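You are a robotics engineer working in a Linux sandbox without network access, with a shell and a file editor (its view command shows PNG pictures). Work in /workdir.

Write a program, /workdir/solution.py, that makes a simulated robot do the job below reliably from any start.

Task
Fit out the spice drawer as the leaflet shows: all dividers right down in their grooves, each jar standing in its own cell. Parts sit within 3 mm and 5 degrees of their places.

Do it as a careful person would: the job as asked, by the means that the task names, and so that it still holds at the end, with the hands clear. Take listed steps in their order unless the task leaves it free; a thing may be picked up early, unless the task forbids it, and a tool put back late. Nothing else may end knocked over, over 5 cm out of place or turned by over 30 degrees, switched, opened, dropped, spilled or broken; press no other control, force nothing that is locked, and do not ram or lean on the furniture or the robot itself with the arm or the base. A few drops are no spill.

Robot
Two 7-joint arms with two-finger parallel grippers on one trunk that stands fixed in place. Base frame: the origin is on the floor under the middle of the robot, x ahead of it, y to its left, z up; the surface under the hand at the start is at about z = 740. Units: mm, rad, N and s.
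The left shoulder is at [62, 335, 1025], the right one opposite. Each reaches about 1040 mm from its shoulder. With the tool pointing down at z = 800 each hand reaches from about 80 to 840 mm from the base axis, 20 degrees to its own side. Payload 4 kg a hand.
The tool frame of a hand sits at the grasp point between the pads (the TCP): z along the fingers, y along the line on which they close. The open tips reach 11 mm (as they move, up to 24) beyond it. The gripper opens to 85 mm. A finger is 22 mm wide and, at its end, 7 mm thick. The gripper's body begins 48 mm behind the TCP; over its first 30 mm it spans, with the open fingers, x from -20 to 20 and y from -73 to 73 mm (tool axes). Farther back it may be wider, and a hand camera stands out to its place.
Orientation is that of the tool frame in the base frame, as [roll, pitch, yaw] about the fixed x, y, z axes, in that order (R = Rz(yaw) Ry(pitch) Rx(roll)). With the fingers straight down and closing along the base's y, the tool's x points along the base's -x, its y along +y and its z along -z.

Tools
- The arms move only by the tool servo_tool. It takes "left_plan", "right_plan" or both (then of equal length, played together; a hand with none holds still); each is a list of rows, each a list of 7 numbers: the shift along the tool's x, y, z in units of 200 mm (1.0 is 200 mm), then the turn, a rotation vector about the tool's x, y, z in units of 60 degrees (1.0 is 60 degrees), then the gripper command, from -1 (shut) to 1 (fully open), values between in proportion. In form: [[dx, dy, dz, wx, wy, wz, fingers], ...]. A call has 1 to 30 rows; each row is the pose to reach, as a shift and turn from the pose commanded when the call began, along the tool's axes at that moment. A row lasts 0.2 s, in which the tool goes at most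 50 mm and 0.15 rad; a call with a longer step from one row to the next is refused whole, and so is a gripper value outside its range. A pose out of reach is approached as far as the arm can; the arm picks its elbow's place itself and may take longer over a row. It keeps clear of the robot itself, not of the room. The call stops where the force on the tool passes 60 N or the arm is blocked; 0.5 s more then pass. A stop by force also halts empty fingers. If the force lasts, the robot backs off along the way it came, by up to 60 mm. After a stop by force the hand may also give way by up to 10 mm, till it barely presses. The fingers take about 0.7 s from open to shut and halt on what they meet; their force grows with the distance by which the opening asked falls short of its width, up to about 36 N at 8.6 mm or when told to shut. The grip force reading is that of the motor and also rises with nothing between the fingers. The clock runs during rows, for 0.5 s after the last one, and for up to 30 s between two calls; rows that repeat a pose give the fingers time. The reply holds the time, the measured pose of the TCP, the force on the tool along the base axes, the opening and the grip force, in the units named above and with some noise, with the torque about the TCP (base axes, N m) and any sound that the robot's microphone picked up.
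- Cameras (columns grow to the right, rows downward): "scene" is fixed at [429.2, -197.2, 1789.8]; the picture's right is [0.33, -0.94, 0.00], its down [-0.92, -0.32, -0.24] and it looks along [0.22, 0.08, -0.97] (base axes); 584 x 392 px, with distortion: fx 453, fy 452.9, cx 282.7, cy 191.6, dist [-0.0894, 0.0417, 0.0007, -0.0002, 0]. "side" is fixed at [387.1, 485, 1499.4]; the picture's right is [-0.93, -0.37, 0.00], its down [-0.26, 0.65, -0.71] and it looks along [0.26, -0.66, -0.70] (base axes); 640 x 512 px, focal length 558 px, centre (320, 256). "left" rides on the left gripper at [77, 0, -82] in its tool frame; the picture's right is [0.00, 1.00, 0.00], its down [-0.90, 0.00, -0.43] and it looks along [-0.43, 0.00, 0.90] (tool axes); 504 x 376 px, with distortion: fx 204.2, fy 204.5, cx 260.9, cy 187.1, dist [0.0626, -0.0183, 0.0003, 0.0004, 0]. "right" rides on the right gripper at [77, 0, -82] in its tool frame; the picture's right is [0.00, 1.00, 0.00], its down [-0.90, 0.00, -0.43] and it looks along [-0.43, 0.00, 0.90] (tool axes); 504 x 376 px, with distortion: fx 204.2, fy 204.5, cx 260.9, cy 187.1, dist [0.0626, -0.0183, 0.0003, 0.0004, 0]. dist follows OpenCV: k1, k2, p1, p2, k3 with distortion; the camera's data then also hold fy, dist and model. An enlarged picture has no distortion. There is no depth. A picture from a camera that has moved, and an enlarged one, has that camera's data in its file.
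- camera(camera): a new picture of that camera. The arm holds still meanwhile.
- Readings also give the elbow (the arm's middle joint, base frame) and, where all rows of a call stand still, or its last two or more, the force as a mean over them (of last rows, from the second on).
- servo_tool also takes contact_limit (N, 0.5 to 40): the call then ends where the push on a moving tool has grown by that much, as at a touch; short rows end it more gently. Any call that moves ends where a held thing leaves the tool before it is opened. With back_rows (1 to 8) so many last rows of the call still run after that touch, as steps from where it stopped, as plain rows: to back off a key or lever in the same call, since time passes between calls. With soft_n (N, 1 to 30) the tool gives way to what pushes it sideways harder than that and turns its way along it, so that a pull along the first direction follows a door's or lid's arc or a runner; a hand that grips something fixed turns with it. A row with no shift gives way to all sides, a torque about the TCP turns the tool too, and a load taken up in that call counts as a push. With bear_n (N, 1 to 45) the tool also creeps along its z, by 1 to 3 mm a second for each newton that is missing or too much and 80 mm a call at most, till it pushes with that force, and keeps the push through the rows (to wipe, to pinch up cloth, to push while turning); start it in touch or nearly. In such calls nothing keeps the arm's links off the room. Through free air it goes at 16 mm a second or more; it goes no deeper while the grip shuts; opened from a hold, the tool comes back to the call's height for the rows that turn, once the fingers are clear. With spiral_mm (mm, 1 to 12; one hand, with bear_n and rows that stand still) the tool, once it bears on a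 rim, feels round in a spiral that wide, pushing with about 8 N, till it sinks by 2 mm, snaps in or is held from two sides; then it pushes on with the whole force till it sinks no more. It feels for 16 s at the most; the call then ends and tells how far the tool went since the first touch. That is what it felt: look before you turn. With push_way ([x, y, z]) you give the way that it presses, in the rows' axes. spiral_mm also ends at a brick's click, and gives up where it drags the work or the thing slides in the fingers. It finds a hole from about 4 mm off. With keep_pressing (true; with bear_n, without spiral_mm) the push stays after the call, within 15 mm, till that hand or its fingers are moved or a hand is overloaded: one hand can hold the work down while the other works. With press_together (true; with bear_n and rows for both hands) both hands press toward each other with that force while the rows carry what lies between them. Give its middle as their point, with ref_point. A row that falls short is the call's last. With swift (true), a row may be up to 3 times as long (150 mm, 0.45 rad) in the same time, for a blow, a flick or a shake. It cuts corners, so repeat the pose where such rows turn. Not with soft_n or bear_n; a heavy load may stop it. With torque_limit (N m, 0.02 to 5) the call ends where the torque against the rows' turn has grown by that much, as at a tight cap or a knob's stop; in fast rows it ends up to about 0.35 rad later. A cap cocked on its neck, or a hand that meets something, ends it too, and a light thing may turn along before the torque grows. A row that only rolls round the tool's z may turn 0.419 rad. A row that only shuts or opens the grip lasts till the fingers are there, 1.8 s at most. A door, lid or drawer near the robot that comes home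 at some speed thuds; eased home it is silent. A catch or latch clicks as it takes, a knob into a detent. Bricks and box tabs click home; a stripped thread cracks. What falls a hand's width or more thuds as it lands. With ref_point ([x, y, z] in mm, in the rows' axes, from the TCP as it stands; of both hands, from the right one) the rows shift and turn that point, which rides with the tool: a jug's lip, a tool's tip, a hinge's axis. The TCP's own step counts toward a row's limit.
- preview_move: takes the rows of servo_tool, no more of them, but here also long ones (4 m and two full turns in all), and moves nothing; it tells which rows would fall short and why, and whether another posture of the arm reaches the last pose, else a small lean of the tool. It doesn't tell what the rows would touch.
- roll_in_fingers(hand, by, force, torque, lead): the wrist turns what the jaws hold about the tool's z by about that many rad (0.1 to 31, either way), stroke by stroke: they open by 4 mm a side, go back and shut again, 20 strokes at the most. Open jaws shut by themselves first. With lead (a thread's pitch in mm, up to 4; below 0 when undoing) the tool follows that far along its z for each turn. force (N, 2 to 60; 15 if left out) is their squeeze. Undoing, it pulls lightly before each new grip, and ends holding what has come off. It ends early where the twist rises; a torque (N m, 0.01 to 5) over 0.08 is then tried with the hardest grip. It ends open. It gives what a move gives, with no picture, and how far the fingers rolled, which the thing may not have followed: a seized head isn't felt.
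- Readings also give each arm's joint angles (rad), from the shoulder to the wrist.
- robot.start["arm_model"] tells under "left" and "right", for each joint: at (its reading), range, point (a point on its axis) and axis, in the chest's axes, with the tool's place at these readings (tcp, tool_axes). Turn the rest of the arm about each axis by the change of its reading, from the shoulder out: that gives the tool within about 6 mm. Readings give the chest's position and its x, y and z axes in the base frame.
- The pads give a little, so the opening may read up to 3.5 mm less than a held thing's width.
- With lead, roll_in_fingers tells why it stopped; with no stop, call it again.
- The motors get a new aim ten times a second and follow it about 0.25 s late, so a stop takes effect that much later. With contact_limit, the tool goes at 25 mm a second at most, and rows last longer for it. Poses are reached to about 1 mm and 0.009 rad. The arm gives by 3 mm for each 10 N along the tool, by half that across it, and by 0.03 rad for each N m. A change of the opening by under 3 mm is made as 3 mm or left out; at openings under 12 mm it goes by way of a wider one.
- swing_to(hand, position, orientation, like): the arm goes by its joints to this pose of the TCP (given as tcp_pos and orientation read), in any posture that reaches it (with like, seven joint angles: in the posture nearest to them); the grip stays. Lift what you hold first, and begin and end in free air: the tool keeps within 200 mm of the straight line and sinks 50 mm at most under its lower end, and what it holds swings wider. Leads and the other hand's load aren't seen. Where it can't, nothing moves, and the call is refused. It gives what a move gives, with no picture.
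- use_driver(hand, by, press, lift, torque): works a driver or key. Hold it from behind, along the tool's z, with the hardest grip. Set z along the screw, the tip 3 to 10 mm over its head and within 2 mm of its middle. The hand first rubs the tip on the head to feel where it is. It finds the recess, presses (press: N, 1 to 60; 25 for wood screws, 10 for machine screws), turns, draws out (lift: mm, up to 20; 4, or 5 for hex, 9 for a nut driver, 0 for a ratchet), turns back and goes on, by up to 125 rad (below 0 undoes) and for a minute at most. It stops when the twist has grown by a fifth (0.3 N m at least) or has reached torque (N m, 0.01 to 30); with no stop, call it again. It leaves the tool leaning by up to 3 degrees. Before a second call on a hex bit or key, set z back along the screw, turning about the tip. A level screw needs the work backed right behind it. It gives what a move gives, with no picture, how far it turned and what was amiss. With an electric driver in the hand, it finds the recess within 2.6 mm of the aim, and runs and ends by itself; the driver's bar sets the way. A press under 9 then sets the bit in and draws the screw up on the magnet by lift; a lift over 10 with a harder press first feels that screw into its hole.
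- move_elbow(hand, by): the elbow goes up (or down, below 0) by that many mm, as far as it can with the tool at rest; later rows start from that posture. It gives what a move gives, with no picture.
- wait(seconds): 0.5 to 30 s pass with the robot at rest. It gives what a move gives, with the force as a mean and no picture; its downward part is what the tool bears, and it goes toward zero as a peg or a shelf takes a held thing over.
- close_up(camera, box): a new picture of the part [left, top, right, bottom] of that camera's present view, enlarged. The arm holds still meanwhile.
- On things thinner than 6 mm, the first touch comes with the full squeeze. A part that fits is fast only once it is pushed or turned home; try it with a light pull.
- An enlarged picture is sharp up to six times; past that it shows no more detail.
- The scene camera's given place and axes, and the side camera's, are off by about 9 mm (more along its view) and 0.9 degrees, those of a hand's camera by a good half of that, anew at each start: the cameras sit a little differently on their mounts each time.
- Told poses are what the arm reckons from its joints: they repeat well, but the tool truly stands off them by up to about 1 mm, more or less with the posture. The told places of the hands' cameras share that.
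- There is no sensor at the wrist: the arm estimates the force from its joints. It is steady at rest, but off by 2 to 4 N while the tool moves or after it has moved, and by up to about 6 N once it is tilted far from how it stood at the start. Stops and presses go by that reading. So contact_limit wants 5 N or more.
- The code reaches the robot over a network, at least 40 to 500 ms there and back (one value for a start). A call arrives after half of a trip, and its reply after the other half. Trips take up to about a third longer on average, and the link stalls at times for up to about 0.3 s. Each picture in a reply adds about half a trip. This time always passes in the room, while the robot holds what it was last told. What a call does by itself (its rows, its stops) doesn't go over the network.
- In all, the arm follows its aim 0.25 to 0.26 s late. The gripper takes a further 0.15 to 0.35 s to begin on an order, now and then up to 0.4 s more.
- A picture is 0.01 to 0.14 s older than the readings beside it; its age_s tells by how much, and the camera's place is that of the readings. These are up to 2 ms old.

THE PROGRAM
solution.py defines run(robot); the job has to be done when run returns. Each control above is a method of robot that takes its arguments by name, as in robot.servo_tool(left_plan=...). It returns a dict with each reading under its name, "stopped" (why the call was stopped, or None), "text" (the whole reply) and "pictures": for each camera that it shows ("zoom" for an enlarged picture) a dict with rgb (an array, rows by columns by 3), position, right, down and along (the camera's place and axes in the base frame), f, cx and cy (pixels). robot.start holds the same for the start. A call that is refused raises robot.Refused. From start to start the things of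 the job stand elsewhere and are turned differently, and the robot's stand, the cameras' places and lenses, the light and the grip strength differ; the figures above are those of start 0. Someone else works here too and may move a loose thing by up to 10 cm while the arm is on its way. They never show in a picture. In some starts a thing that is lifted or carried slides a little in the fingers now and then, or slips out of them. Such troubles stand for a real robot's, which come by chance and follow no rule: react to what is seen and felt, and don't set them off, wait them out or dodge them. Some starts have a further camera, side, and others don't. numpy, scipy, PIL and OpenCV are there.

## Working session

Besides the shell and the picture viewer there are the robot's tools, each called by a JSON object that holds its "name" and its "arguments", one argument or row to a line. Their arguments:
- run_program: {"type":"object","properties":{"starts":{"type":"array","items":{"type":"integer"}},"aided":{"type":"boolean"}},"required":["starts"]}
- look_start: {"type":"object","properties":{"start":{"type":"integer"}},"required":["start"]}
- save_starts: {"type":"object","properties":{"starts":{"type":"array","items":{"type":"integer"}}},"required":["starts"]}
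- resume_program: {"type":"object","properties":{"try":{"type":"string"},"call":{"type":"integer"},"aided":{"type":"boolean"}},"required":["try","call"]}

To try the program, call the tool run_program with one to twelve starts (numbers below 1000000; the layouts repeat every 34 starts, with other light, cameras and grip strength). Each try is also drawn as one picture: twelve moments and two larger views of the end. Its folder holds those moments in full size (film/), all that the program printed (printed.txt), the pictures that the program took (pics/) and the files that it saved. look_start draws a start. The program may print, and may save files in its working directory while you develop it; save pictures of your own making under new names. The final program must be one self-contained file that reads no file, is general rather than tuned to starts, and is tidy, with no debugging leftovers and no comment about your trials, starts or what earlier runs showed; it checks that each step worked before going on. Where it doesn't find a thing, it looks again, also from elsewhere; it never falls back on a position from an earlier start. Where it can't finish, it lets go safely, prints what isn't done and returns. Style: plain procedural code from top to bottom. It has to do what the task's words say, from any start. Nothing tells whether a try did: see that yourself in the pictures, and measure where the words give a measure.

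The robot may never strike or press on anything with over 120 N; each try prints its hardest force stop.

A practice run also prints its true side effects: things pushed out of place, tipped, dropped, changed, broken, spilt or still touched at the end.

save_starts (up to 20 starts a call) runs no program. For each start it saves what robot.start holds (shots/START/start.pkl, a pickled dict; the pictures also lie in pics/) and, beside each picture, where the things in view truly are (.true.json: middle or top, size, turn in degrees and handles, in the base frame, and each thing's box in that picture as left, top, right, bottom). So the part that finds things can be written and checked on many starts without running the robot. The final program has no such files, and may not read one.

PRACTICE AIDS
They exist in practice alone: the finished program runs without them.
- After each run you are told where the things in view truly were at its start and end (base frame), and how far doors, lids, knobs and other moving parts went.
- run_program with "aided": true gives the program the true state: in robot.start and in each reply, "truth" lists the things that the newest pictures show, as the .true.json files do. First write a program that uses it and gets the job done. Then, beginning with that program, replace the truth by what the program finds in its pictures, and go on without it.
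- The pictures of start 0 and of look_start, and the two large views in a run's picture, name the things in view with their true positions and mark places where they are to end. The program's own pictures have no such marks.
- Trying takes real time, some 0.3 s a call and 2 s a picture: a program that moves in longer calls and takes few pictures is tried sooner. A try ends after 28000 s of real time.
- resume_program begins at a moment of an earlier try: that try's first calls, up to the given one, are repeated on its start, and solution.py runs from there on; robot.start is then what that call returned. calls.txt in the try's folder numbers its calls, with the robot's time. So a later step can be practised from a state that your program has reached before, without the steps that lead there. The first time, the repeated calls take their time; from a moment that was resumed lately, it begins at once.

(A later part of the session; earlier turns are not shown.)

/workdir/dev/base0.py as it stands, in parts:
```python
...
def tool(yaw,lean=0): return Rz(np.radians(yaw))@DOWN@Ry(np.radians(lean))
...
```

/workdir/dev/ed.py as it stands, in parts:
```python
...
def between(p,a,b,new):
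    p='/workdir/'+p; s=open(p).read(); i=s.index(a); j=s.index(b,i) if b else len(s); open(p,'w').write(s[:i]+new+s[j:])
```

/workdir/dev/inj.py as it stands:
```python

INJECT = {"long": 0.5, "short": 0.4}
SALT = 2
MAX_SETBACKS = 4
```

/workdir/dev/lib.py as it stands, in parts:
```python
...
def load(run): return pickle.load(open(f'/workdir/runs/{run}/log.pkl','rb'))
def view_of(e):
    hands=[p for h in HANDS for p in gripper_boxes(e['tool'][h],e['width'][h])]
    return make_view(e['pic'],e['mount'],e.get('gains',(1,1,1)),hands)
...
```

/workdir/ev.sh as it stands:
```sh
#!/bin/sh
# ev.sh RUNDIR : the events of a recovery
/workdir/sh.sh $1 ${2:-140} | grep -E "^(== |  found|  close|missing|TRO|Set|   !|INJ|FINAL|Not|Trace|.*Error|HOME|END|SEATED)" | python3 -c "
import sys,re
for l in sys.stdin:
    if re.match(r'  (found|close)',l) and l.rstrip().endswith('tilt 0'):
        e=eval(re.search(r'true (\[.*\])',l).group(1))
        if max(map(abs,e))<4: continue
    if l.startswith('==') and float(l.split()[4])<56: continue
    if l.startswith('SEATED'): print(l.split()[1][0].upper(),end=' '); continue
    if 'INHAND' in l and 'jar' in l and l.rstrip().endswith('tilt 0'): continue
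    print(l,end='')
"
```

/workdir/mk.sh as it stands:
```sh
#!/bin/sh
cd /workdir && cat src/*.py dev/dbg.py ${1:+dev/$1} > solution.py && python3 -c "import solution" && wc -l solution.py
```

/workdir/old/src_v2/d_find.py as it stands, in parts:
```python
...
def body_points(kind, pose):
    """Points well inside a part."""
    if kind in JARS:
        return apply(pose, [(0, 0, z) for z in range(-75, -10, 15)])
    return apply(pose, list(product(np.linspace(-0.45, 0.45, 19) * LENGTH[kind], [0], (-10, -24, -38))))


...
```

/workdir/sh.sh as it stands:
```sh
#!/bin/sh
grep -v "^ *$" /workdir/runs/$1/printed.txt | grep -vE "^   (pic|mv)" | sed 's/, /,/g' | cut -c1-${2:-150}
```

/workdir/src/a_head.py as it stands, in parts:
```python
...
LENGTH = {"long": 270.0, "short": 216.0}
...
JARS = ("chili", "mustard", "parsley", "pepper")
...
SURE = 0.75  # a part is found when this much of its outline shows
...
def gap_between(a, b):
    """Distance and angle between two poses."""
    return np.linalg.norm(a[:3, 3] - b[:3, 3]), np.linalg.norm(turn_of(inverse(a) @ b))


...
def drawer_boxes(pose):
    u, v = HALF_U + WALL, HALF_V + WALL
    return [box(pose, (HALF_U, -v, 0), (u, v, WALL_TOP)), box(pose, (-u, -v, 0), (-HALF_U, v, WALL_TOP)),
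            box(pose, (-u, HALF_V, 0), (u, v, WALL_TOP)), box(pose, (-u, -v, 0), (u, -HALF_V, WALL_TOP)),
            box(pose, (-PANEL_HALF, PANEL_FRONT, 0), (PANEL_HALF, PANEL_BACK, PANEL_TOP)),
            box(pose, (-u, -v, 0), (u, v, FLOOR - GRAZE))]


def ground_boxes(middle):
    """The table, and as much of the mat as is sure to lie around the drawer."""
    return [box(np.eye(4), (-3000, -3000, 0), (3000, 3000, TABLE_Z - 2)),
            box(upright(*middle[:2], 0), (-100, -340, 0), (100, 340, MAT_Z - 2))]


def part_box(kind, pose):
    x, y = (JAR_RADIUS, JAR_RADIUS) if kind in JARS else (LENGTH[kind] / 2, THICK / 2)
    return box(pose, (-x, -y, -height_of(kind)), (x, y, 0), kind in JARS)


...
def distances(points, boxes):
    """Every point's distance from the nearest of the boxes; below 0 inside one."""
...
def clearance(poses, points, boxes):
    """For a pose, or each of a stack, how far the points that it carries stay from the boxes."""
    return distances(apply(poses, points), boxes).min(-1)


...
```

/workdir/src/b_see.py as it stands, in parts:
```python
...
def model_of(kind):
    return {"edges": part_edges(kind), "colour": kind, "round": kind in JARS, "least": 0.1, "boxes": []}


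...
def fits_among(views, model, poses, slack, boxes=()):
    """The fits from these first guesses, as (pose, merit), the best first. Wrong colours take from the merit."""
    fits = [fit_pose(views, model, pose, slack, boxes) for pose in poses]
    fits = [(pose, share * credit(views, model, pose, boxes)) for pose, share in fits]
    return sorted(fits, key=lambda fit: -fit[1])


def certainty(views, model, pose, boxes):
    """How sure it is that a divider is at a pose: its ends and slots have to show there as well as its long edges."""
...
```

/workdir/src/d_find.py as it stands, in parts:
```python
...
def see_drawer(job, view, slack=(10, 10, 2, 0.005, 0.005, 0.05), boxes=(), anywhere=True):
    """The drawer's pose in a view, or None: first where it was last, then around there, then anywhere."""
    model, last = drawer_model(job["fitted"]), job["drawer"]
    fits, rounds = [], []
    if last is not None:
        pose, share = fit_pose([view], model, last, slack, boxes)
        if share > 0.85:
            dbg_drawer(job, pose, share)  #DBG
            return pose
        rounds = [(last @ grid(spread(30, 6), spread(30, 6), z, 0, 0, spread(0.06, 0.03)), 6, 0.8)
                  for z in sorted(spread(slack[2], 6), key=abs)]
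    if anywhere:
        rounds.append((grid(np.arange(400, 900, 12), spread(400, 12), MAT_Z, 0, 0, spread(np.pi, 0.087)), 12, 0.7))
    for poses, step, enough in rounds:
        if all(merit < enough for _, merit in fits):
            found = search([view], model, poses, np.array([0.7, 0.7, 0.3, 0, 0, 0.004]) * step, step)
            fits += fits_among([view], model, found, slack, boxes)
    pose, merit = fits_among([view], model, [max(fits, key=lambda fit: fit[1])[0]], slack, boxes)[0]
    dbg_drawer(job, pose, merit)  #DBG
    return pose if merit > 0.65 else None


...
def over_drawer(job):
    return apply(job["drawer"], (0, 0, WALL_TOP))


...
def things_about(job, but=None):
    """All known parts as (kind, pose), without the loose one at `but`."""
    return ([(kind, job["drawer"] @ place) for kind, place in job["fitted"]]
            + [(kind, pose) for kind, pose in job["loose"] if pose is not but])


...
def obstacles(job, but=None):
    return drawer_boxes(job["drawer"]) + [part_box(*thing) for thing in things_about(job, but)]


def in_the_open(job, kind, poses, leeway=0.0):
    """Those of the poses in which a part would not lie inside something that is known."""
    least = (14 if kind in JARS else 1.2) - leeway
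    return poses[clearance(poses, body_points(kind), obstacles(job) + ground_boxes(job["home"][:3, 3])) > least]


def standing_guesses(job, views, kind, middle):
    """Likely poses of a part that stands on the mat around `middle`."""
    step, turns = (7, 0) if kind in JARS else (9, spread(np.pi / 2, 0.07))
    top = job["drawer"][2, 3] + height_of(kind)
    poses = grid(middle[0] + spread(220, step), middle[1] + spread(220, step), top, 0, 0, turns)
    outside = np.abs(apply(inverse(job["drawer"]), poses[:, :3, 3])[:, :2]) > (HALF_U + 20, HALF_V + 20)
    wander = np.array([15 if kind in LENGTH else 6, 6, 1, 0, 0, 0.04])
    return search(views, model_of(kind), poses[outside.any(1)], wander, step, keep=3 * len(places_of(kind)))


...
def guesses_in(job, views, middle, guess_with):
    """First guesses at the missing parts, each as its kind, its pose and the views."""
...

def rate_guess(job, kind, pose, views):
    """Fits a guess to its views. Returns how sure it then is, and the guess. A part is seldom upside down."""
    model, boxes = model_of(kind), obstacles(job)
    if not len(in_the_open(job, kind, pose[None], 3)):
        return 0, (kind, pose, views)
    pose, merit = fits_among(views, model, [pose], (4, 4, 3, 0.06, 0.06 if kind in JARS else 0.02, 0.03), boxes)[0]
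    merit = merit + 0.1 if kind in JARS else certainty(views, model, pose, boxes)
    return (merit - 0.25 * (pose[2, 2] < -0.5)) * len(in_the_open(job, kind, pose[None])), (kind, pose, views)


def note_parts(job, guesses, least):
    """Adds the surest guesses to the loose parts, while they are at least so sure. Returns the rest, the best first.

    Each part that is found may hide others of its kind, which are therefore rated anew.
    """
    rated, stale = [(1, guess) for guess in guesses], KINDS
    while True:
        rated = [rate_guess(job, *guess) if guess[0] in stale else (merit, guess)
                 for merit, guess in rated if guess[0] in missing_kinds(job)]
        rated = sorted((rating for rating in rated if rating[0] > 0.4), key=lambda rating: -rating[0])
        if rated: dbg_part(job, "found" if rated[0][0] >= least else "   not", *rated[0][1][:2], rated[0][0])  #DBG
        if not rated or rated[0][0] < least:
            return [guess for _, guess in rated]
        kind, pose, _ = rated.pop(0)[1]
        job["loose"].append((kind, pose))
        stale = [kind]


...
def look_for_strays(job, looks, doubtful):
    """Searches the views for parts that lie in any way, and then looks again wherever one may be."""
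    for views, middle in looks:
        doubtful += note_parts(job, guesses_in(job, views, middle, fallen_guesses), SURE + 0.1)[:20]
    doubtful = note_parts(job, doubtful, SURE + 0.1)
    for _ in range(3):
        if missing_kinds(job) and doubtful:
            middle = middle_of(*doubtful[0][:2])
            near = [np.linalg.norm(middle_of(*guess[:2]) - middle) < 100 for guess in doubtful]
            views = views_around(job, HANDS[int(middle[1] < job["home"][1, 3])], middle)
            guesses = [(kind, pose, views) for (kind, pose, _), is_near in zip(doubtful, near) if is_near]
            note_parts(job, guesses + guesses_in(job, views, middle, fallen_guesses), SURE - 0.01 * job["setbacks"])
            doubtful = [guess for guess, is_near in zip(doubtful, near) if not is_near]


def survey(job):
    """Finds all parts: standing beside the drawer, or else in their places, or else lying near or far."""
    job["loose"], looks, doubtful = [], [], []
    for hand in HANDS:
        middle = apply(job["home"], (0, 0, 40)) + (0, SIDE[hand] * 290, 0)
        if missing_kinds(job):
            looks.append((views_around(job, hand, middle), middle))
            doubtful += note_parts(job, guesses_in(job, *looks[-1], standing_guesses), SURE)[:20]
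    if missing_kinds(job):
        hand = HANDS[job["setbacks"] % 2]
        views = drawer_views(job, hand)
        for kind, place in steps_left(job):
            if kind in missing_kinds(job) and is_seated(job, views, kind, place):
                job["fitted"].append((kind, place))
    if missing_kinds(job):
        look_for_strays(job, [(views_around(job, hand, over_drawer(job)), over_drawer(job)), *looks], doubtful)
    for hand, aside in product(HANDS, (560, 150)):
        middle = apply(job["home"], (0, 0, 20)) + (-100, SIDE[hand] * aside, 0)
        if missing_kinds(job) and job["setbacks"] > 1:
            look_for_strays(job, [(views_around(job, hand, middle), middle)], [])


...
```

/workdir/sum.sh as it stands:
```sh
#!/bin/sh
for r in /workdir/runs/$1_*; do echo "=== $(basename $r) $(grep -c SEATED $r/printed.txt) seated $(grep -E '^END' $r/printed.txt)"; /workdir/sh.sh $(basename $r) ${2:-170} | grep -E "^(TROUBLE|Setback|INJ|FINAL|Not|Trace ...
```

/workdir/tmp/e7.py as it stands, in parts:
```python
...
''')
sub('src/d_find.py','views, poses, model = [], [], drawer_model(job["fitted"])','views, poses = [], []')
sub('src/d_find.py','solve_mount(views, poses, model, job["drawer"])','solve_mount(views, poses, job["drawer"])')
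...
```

View /workdir/tmp/show.png

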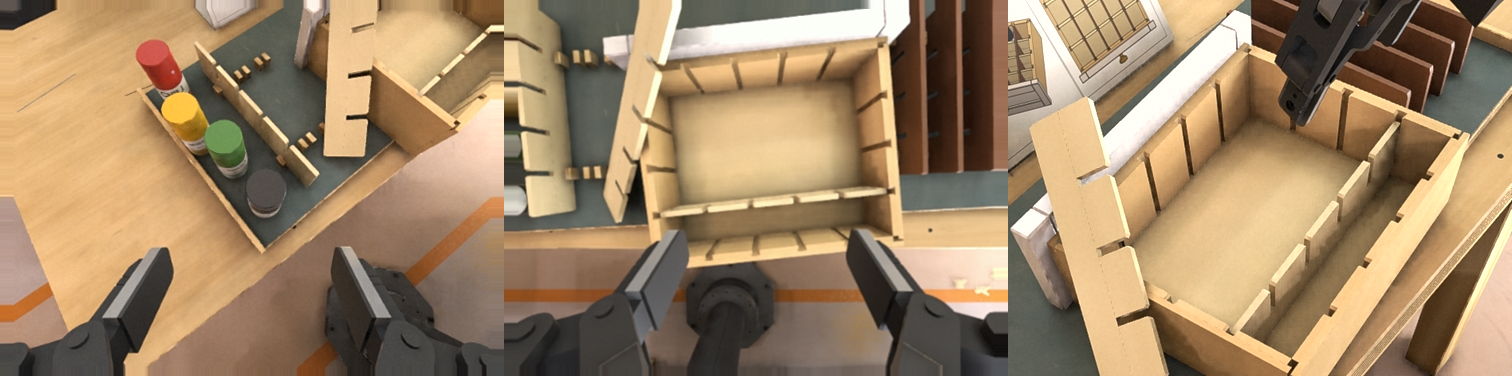

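```bash
cd /workdir && cat > tmp/e8.py <<'EOF'
import sys; sys.path.insert(0,'dev'); from ed import *
sub('src/d_find.py','''    return pose if merit > 0.65 else None
''','''    unmoved = last is not None and gap_between(last, pose)[0] < 6
    return pose if merit > (0.5 if unmoved else 0.65) else None
''')
between('src/d_find.py','def in_the_open','def standing_guesses','''def in_the_open(job, kind, poses, leeway=0.0):
    """Those of the poses in which a part would not lie inside something known; long and short dividers may mesh."""
    parts = [part_box(name, pose) for name, pose in things_about(job) if {name, kind} != set(LENGTH)]
    boxes = drawer_boxes(job["drawer"]) + ground_boxes(job["home"][:3, 3]) + parts
    return poses[clearance(poses, body_points(kind), boxes) > (14 if kind in JARS else 1.2) - leeway]


''')
between('src/d_find.py','def rate_guess','def note_parts','''def rate_guess(job, kind, pose, views):
    """Fits a guess to its views. Returns how sure it then is, and the guess.

    A part is seldom upside down, and less likely to be where the fingers have shut in vain.
    """
    model, boxes = model_of(kind), obstacles(job)
    if not len(in_the_open(job, kind, pose[None], 3)):
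        return 0, (kind, pose, views)
    pose, merit = fits_among(views, model, [pose], (4, 4, 3, 0.06, 0.06 if kind in JARS else 0.02, 0.03), boxes)[0]
    merit = merit + 0.1 if kind in JARS else certainty(views, model, pose, boxes)
    in_vain = any(distances(tool[:3, 3], [part_box(kind, pose)]) < 15 for tool in job["failed"])
    merit -= 0.25 * (pose[2, 2] < -0.5) + 0.06 * in_vain
    return merit * len(in_the_open(job, kind, pose[None])), (kind, pose, views)


''')
sub('src/d_find.py','''standing_guesses), SURE)[:20]''','''standing_guesses), sure_enough(job))[:20]''')
sub('src/d_find.py','''fallen_guesses), SURE - 0.01 * job["setbacks"])''','''fallen_guesses), sure_enough(job))''')
sub('src/d_find.py','''def note_parts(job''','''def sure_enough(job):
    return SURE - 0.01 * job["setbacks"]


def note_parts(job''')
EOF
python3 tmp/e8.py; cat > dev/t_67.py <<'EOF'
exec(open('/workdir/dev/lib.py').read())
es=pickle.load(open('/workdir/tmp/es67.pkl','rb'))
e=es[8][1]; job=dict(drawer=e['drawer'],home=e['drawer'],fitted=e['fitted'],loose=list(e['loose']),failed=[],setbacks=0,truth=e['truth'])
views=[view_of(x) for i,x in es[8:11]]; t=time.time()
note_parts(job,guesses_in(job,views,over_drawer(job),fallen_guesses),0.85); print(time.time()-t)
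EOF
OMP_NUM_THREADS=1 python3 dev/t_67.py; sed -i 's/SALT = 2/SALT = 3/' dev/inj.py; ./mk.sh inj.py
```

```text
  found short [692.3, -119.7, 875.6, -13.1, 4.5, -86.7] 0.87 true [-0.6, -0.8, -0.4] tilt 13
34.720996618270874
1875 solution.py
```

{"name": "run_program", "arguments": {
  "starts": [74,75,76,77,78,79],
  "aided": true
}}

```text
start 74: the program ran to its end; ended at 4309 s after 1226 calls; force stops 0; side effects: spice pepper on the floor; picture: runs/031_start74/film.png
truly, at the start (base frame, mm): spice drawer middle [695.0, -18.0, 800.0], turned -88.0 degrees; long divider middle [684.0, 182.0, 782.0], turned 2.0 degrees; long divider middle [682.0, 225.0, 782.0], turned 2.0 degrees; long divider middle [681.0, 268.0, 782.0], turned 2.0 degrees; short divider middle [697.0, -218.0, 782.0], turned 2.0 degrees; short divider middle [698.0, -261.0, 782.0], turned 2.0 degrees; short divider middle [700.0, -304.0, 782.0], turned 2.0 degrees; short divider middle [701.0, -347.0, 782.0], turned 2.0 degrees; chili jar middle [793.0, 337.0, 799.0], turned -108.0 degrees; mustard jar middle [713.0, 352.0, 799.0], turned 15.0 degrees; parsley jar middle [641.0, 332.0, 799.0], turned -84.0 degrees; pepper jar middle [565.0, 330.0, 799.0], turned -72.0 degrees
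truly, at the end (base frame, mm): spice drawer middle [693.0, -27.0, 800.0], turned -89.0 degrees; long divider middle [658.0, -28.0, 794.0], turned 91.0 degrees; long divider middle [766.0, -27.0, 794.0], turned -89.0 degrees; long divider middle [712.0, -27.0, 794.0], turned -89.0 degrees; short divider middle [713.0, -108.0, 794.0], turned 0.0 degrees; short divider middle [712.0, -54.0, 794.0], turned 0.0 degrees; short divider middle [711.0, 54.0, 794.0], turned 0.0 degrees; short divider middle [712.0, 0.0, 794.0], turned 1.0 degrees; chili jar middle [791.0, 82.0, 811.0], turned 15.0 degrees; mustard jar middle [793.0, 29.0, 811.0], turned -48.0 degrees; parsley jar middle [793.0, -25.0, 811.0], turned -144.0 degrees; pepper jar middle [228.0, 338.0, 22.0], turned 63.0 degrees

start 75: the program ran to its end; ended at 1068 s after 400 calls; force stops 0; side effects: none; picture: runs/031_start75/film.png
truly, at the start (base frame, mm): spice drawer middle [693.0, -93.0, 800.0], turned -91.0 degrees; long divider middle [691.0, 107.0, 782.0], turned -1.0 degrees; long divider middle [691.0, 150.0, 782.0], turned -1.0 degrees; long divider middle [692.0, 193.0, 782.0], turned -1.0 degrees; short divider middle [685.0, -293.0, 782.0], turned -1.0 degrees; short divider middle [685.0, -336.0, 782.0], turned -1.0 degrees; short divider middle [684.0, -379.0, 782.0], turned -1.0 degrees; short divider middle [684.0, -422.0, 782.0], turned -1.0 degrees; chili jar middle [817.0, 252.0, 799.0], turned -80.0 degrees; mustard jar middle [731.0, 258.0, 799.0], turned -99.0 degrees; parsley jar middle [655.0, 259.0, 799.0], turned -87.0 degrees; pepper jar middle [579.0, 260.0, 799.0], turned -75.0 degrees; spice drawer kit board middle [688.0, -93.0, 754.0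], turned -91.0 degrees
truly, at the end (base frame, mm): spice drawer middle [691.0, -93.0, 800.0], turned -90.0 degrees; long divider middle [764.0, -94.0, 794.0], turned 90.0 degrees; long divider middle [711.0, -93.0, 794.0], turned -90.0 degrees; long divider middle [657.0, -93.0, 794.0], turned -90.0 degrees; short divider middle [713.0, -195.0, 828.0], turned 0.0 degrees; short divider middle [711.0, -12.0, 794.0], turned 0.0 degrees; short divider middle [711.0, -66.0, 794.0], turned 0.0 degrees; short divider middle [710.0, -120.0, 794.0], turned 0.0 degrees; chili jar middle [817.0, 252.0, 799.0], turned -80.0 degrees; mustard jar middle [731.0, 258.0, 799.0], turned -99.0 degrees; parsley jar middle [655.0, 259.0, 799.0], turned -87.0 degrees; pepper jar middle [579.0, 260.0, 799.0], turned -75.0 degrees

start 76: the program ran to its end; ended at 1219 s after 514 calls; force stops 0; side effects: none; picture: runs/031_start76/film.png
truly, at the start (base frame, mm): spice drawer middle [693.0, -50.0, 800.0], turned -89.0 degrees; long divider middle [685.0, 150.0, 782.0], turned 1.0 degrees; long divider middle [685.0, 193.0, 782.0], turned 1.0 degrees; long divider middle [684.0, 236.0, 782.0], turned 1.0 degrees; short divider middle [691.0, -250.0, 782.0], turned 1.0 degrees; short divider middle [692.0, -293.0, 782.0], turned 1.0 degrees; short divider middle [692.0, -336.0, 782.0], turned 1.0 degrees; short divider middle [693.0, -379.0, 782.0], turned 1.0 degrees; chili jar middle [797.0, 304.0, 799.0], turned -109.0 degrees; mustard jar middle [721.0, 302.0, 799.0], turned -97.0 degrees; parsley jar middle [650.0, 289.0, 799.0], turned -95.0 degrees; pepper jar middle [569.0, 300.0, 799.0], turned -73.0 degrees; spice drawer kit board middle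 [688.0, -50.0, 754.0], turned -89.0 degrees
truly, at the end (base frame, mm): spice drawer middle [686.0, -51.0, 800.0], turned -90.0 degrees; long divider middle [760.0, -50.0, 794.0], turned -90.0 degrees; long divider middle [706.0, -51.0, 794.0], turned -90.0 degrees; long divider middle [652.0, -51.0, 794.0], turned -90.0 degrees; short divider middle [706.0, -77.0, 794.0], turned 0.0 degrees; short divider middle [706.0, 31.0, 794.0], turned 0.0 degrees; short divider middle [706.0, -23.0, 794.0], turned 0.0 degrees; short divider middle [706.0, -131.0, 794.0], turned 0.0 degrees; chili jar middle [786.0, 59.0, 811.0], turned -109.0 degrees; mustard jar middle [787.0, 6.0, 811.0], turned -167.0 degrees; parsley jar middle [788.0, -49.0, 811.0], turned -160.0 degrees; pepper jar middle [787.0, -102.0, 811.0], turned -139.0 degrees

start 77: the program ran to its end; ended at 1697 s after 700 calls; force stops 0; side effects: none; picture: runs/031_start77/film.png
truly, at the start (base frame, mm): spice drawer middle [655.0, -112.0, 800.0], turned -90.0 degrees; long divider middle [650.0, 88.0, 782.0], turned 0.0 degrees; long divider middle [650.0, 131.0, 782.0], turned 0.0 degrees; long divider middle [650.0, 174.0, 782.0], turned 0.0 degrees; short divider middle [649.0, -312.0, 782.0], turned 0.0 degrees; short divider middle [649.0, -355.0, 782.0], turned 0.0 degrees; short divider middle [649.0, -398.0, 782.0], turned 0.0 degrees; short divider middle [649.0, -441.0, 782.0], turned 0.0 degrees; chili jar middle [764.0, 240.0, 799.0], turned -110.0 degrees; mustard jar middle [688.0, 240.0, 799.0], turned -98.0 degrees; parsley jar middle [612.0, 240.0, 799.0], turned -86.0 degrees; pepper jar middle [536.0, 240.0, 799.0], turned -74.0 degrees; spice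 drawer kit board middle [650.0, -112.0, 754.0], turned -90.0 degrees
truly, at the end (base frame, mm): spice drawer middle [655.0, -108.0, 800.0], turned -90.0 degrees; long divider middle [728.0, -108.0, 794.0], turned 90.0 degrees; long divider middle [675.0, -108.0, 794.0], turned 90.0 degrees; long divider middle [621.0, -108.0, 794.0], turned -90.0 degrees; short divider middle [674.0, -135.0, 794.0], turned 0.0 degrees; short divider middle [675.0, -27.0, 794.0], turned 0.0 degrees; short divider middle [675.0, -81.0, 794.0], turned 0.0 degrees; short divider middle [674.0, -189.0, 794.0], turned 0.0 degrees; chili jar middle [755.0, 0.0, 811.0], turned -107.0 degrees; mustard jar middle [757.0, -54.0, 811.0], turned -146.0 degrees; parsley jar middle [755.0, -108.0, 811.0], turned -123.0 degrees; pepper jar middle [755.0, -161.0, 811.0], turned -42.0 degrees

start 78: the program ran to its end; ended at 1153 s after 502 calls; force stops 0; side effects: none; picture: runs/031_start78/film.png
truly, at the start (base frame, mm): spice drawer middle [629.0, -61.0, 800.0], turned 175.0 degrees; long divider middle [638.0, 162.0, 782.0], turned 3.0 degrees; long divider middle [635.0, 205.0, 782.0], turned 3.0 degrees; long divider middle [632.0, 248.0, 782.0], turned 3.0 degrees; short divider middle [661.0, -237.0, 782.0], turned 3.0 degrees; short divider middle [663.0, -280.0, 782.0], turned 3.0 degrees; short divider middle [666.0, -323.0, 782.0], turned 3.0 degrees; short divider middle [668.0, -366.0, 782.0], turned 3.0 degrees; chili jar middle [731.0, 322.0, 799.0], turned -80.0 degrees; mustard jar middle [667.0, 316.0, 799.0], turned -95.0 degrees; parsley jar middle [591.0, 311.0, 799.0], turned -83.0 degrees; pepper jar middle [507.0, 287.0, 799.0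], turned -4.0 degrees; spice drawer kit board middle [649.0, -38.0, 754.0], turned -87.0 degrees
truly, at the end (base frame, mm): spice drawer middle [629.0, -61.0, 800.0], turned 175.0 degrees; long divider middle [628.0, -81.0, 794.0], turned -5.0 degrees; long divider middle [623.0, -135.0, 794.0], turned -5.0 degrees; long divider middle [632.0, -27.0, 794.0], turned -5.0 degrees; short divider middle [547.0, -74.0, 794.0], turned 85.0 degrees; short divider middle [708.0, -88.0, 794.0], turned 85.0 degrees; short divider middle [654.0, -83.0, 794.0], turned 85.0 degrees; short divider middle [601.0, -79.0, 794.0], turned 85.0 degrees; chili jar middle [728.0, -170.0, 811.0], turned -117.0 degrees; mustard jar middle [674.0, -165.0, 811.0], turned -123.0 degrees; parsley jar middle [620.0, -161.0, 811.0], turned -110.0 degrees; pepper jar middle [567.0, -156.0, 811.0], turned -29.0 degrees

start 79: the program ran to its end; ended at 2027 s after 758 calls; force stops 0; side effects: none; picture: runs/031_start79/film.png
truly, at the start (base frame, mm): spice drawer middle [609.0, -3.0, 800.0], turned 2.0 degrees; long divider middle [585.0, 155.0, 782.0], turned 2.0 degrees; long divider middle [583.0, 198.0, 782.0], turned 2.0 degrees; long divider middle [582.0, 241.0, 782.0], turned 2.0 degrees; short divider middle [597.0, -245.0, 782.0], turned 2.0 degrees; short divider middle [598.0, -288.0, 782.0], turned 2.0 degrees; short divider middle [599.0, -331.0, 782.0], turned 2.0 degrees; short divider middle [601.0, -374.0, 782.0], turned 2.0 degrees; chili jar middle [694.0, 310.0, 799.0], turned -108.0 degrees; mustard jar middle [618.0, 308.0, 799.0], turned -96.0 degrees; parsley jar middle [549.0, 315.0, 799.0], turned 155.0 degrees; pepper jar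 middle [466.0, 303.0, 799.0], turned -72.0 degrees; spice drawer kit board middle [591.0, -45.0, 754.0], turned -88.0 degrees
truly, at the end (base frame, mm): spice drawer middle [600.0, -2.0, 800.0], turned 2.0 degrees; long divider middle [601.0, -37.0, 794.0], turned 2.0 degrees; long divider middle [597.0, 71.0, 794.0], turned 2.0 degrees; long divider middle [599.0, 17.0, 794.0], turned 2.0 degrees; short divider middle [518.0, 14.0, 794.0], turned 92.0 degrees; short divider middle [572.0, 16.0, 794.0], turned -88.0 degrees; short divider middle [680.0, 20.0, 794.0], turned 92.0 degrees; short divider middle [626.0, 19.0, 794.0], turned -88.0 degrees; chili jar middle [488.0, 95.0, 811.0], turned -121.0 degrees; mustard jar middle [542.0, 96.0, 811.0], turned -110.0 degrees; parsley jar middle [596.0, 98.0, 811.0], turned 145.0 degrees; pepper jar middle [649.0, 101.0, 811.0], turned -93.0 degrees
```

```bash
cd /workdir; ./sum.sh 031 110 | grep -vE "injected drop|TROUBLE.*held"
```

```text
=== 031_start74 10 seated END 4308.2
INJECTED long 6 at [683. 140. 928.]
Setback: no long part can be taken to its place.
TROUBLE 611.3 after long
== long left cost 210.77 tips [-108.0,-4.0,-27.0] hlc [1.0,39.0,0.0] MEET [636.0,-3.0,1089.0,18.0,-18.0,-45.0]
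Setback: the left hand did not get through its move (stopped in row 1 (left hand): the held thing left the too
TROUBLE 919.0 pass long
== long left cost 186.18 tips [94.0,2.0,-28.0] hlc [-3.0,13.0,16.0] MEET [693.0,-14.0,950.0,24.0,-13.0,-40.0] 
Setback: the fingers have missed the part.
TROUBLE 1246.8 pick long
== long left cost 203.77 tips [94.0,2.0,-28.0] hlc [-4.0,13.0,17.0] MEET [694.0,-14.0,950.0,24.0,-13.0,-40.0] 
INJECTED short 10 at [665. -95. 934.]
INJECTED short 0 at [ 722. -261.  863.]
== short right cost 135.3 tips [-40.0,8.0,-28.0] hlc [2.0,16.0,-1.0] MEET [572.0,-59.0,978.0,-9.0,-10.0,42.0] 
Setback: the fingers have missed the part.
TROUBLE 2191.2 pick short
Setback: the left hand did not get through its move (stopped in row 8 (left hand): the held thing left the too
== chili left cost 120.95 tips [14.0,-0.0,-64.0] hlc [23.0,1.0,0.0] MEET [611.0,-31.0,939.0,90.0,-40.0,0.0] [6
Setback: the left hand did not get through its move (stopped in row 6 (left hand): the held thing left the too
Setback: no pepper part can be taken to its place.
TROUBLE 3167.4 slide
Setback: no pepper part can be taken to its place.
TROUBLE 3698.2 slide
Setback: no pepper part can be taken to its place.
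TROUBLE 4249.8 slide
Not done: pepper jar
FINAL BAD 11 l0.3 l1.0 l0.3 s0.7 s0.7 s0.2 s0.2 c0.6(0.5,-0.4) m0.9(-0.5,0.7) p0.6(-0.5,-0.2) p1057.1(-427.3,-
=== 031_start75 6 seated END 1068.3
INJECTED short 4 at [ 653. -392.  934.]
INJECTED short 5 at [ 653. -234.  933.]
Setback: no short part can be taken to its place.
TROUBLE 705.4 slide
Setback: no short part can be taken to its place.
TROUBLE 860.7 slide
Setback: no short part can be taken to its place.
TROUBLE 1011.1 slide
Not done: short divider,chili jar,mustard jar,parsley jar,pepper jar
FINAL BAD 11 l1.2 l0.2 l0.3 s40.0/t90 s0.2 s0.2 s0.7 c238.7(-237.0,25.2) m303.4(-297.0,-60.8) p377.8(-352.0,-1
=== 031_start76 11 seated END 1217.9
INJECTED long 9 at [668.  89. 933.]
== long left cost 165.65 tips [-108.0,20.0,-28.0] hlc [-39.0,0.0,-1.0] MEET [594.0,113.0,951.0,-106.0,-7.0,52.
INJECTED long 5 at [678. 142. 933.]
FINAL OK 11 l0.2 l0.8 l0.8 s0.2 s0.2 s0.2 s0.2 c1.6(-1.2,-1.0) m2.2(-2.2,-0.0) p1.6(-1.2,1.0) p2.2(-2.2,0.0)
=== 031_start77 11 seated END 1696.7
INJECTED long 4 at [648. 115. 932.]
== long left cost 162.28 tips [-108.0,-10.0,-27.0] hlc [-11.0,24.0,8.0] MEET [578.0,-112.0,1051.0,13.0,-12.0,-
INJECTED short 9 at [ 635. -172.  934.]
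== short right cost 131.05 tips [27.0,20.0,-28.0] hlc [-0.0,-3.0,1.0] MEET [701.0,-135.0,936.0,-10.0,-11.0,46.
INJECTED short 2 at [ 619. -398.  907.]
== short right cost 155.44 tips [27.0,3.0,-28.0] hlc [-1.0,0.0,-0.0] MEET [701.0,-148.0,948.0,-10.0,-11.0,46.0
INJECTED short 0 at [ 618. -441.  854.]
FINAL OK 11 l0.8 l0.2 l0.2 s0.8 s0.2 s0.2 s0.8 c0.8(0.0,-0.8) m1.2(0.0,1.2) p0.8(0.0,-0.8) p1.2(-1.0,-0.8)
=== 031_start78 10 seated END 1152.7
INJECTED long 2 at [632. 205. 907.]
INJECTED long 0 at [579. 245. 857.]
INJECTED short 16 at [ 544. -105.  939.]
FINAL OK 11 l0.5 l0.3 l0.2 s0.3 s0.1 s0.5 s0.6 c1.1(0.1,-1.1) m1.4(0.3,-1.3) p0.8(0.5,-0.6) p1.0(-0.3,-1.0)
=== 031_start79 11 seated END 2026.5
INJECTED long 3 at [555. 240. 927.]
INJECTED short 7 at [ 589. -181.  934.]
== short right cost 201.33 tips [-68.0,6.0,-26.0] hlc [4.0,27.0,-0.0] MEET [541.0,-30.0,1030.0,-13.0,-20.0,46.
INJECTED short 17 at [578. -25. 944.]
== short left cost 144.42 tips [-13.0,6.0,-28.0] hlc [109.0,-24.0,-2.0] MEET [612.0,7.0,943.0,2.0,-11.0,-50.0]
INJECTED short 0 at [ 625. -330.  855.]
Setback: the short part is not where it was.
TROUBLE 1563.8 pick short
== short right cost 166.24 tips [-27.0,-11.0,-28.0] hlc [1.0,0.0,-1.0] MEET [598.0,-33.0,979.0,112.0,-23.0,-52
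FINAL OK 11 l0.3 l0.3 l0.3 s0.4 s0.3 s0.1 s0.8 c0.6(-0.3,0.6) m0.4(-0.3,-0.3) p0.3(-0.2,-0.2) p1.5(-1.2,1.0)
```

```bash
cd /workdir; grep -vE "^ *$" runs/031_start74/printed.txt | sed 's/, /,/g' | grep -B4 -A14 "held thing left the tool; the" | grep -vE "^   pic|drawer|Setback" | sed -E 's/ q \[[^]]*\]//; s/err \[[^]]*\] \[[^]]*\] //' | cut -c1-150 | awk '/mv/{n++; if(n>4) next} /^--/{n=0} {print}' | head -50; ./ev.sh 031_start75 | tail -12
```

```text
   mv l 914.4 [554.9,154.1,778.7] hlc [1,39,0] F [1.1,2.3,0.2] w 66.5 10  
   mv l 916.5 [554.7,154.0,779.0] hlc [1,39,0] F [1.1,2.3,0.2] w 54.5   
   mv l 918.0 [554.0,154.0,803.2] hlc [1,39,0] F [0.7,3.2,0.1] w 53.5   
   !INHAND long divider [1.4,-11.0,2.4] tilt 113
   mv l 919.0 [553.9,153.6,812.2] hlc [1,39,0] F [0.9,2.9,0.4] w 49.2  stopped in row 1 (left hand): the held thing left the tool; the comman 
TROUBLE 919.0 pass long
--
  close chili [792.7,337.5,844.8,-0.1,0.5,-0.9] 0.96 true [0.8,-0.5,-0.8] tilt 0
   mv l 2532.1 [789.8,337.2,834.2] hlc [-1,19,0] F [1.2,0.3,0.3] w 55.2 10  
   mv l 2534.0 [789.7,337.0,834.3] hlc [-1,19,0] F [0.9,0.0,0.6] w 43.7   
   mv l 2535.5 [790.2,337.8,859.0] hlc [-1,19,0] F [0.5,0.0,-0.5] w 43.7   
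   mv l 2537.9 [701.5,147.1,874.0] hlc [-1,20,0] F [1.0,0.8,0.8] w 37.2  stopped in row 8 (left hand): the held thing left the tool; the comman 
   !CHANGED chili jar [674.0,183.0,776.0] yaw -67.0 tilt 90 [745.0,807.0] from [793.0,337.0,799.0]
TROUBLE 2537.9 held chili
--
  close pepper [563.9,330.2,843.5,0.0,-0.3,-1.9] 0.88 true [0.9,-0.2,0.5] tilt 0
   mv l 2916.1 [561.3,330.0,832.5] hlc [-2,21,0] F [1.4,1.0,-0.6] w 54.7 10  
   mv l 2917.9 [561.6,329.9,833.2] hlc [-2,21,0] F [1.2,0.7,-0.8] w 43.9   
   mv l 2919.4 [562.0,330.8,858.1] hlc [-2,21,0] F [1.6,1.3,-0.9] w 43.9   
   mv l 2921.4 [581.5,184.0,873.6] hlc [-2,21,0] F [-0.5,0.6,0.8] w 37.2  stopped in row 6 (left hand): the held thing left the tool; the comman {'hea
   !CHANGED pepper jar [265.0,229.0,51.0] yaw -179.0 tilt 154 [1.0,102.0] from [565.0,330.0,799.0]
TROUBLE 2921.4 held pepper
   !CHANGED pepper jar [223.0,329.0,22.0] yaw 63.0 tilt 90 [-5.0,50.0] from [265.0,229.0,51.0]
   !CHANGED pepper jar [228.0,338.0,22.0] yaw 63.0 tilt 90 [-9.0,53.0] from [223.0,329.0,22.0]
Setback: no short part can be taken to its place.
TROUBLE 1011.1 slide
   !CHANGED long divider [764.0,-94.0,794.0] yaw 90.0 tilt 0 [766.0,822.0] from [736.0,-94.0,794.0]
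   !CHANGED long divider [711.0,-93.0,794.0] yaw -90.0 tilt 0 [766.0,822.0] from [736.0,-94.0,794.0]
   !CHANGED long divider [657.0,-93.0,794.0] yaw -90.0 tilt 0 [766.0,822.0] from [682.0,-94.0,794.0]
   !CHANGED short divider [713.0,-195.0,828.0] yaw 0.0 tilt 90 [820.0,835.0] from [684.0,-195.0,828.0]
   !CHANGED short divider [711.0,-12.0,794.0] yaw 0.0 tilt 0 [766.0,822.0] from [684.0,-13.0,794.0]
   !CHANGED short divider [711.0,-66.0,794.0] yaw 0.0 tilt 0 [766.0,822.0] from [683.0,-66.0,794.0]
   !CHANGED short divider [710.0,-120.0,794.0] yaw 0.0 tilt 0 [766.0,822.0] from [682.0,-120.0,794.0]
Not done: short divider,chili jar,mustard jar,parsley jar,pepper jar
FINAL BAD 11 l1.2 l0.2 l0.3 s40.0/t90 s0.2 s0.2 s0.7 c238.7(-237.0,25.2) m303.4(-297.0,-60.8) p377.8(-352.0,-136.8) p459.4(-407.0,-212.8)
END 1068.3
```

```bash
cd /workdir && ls && cat mk.sh && wc -l src/*.py && cat plain.py inj.py
```

```text
callat.sh
dev
ev.sh
mk.sh
old
pics
runs
sh.sh
shots
solution.py
src
start0
sum.sh
tmp
#!/bin/sh
cd /workdir && cat src/*.py dev/dbg.py ${1:+dev/$1} > solution.py && python3 -c "import solution" && wc -l solution.py
  364 src/a_head.py
  274 src/b_see.py
  173 src/c_move.py
  339 src/d_find.py
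  237 src/e_plan.py
  380 src/g_job.py
 1767 totalcat: plain.py: No such file or directory
cat: inj.py: No such file or directory
```

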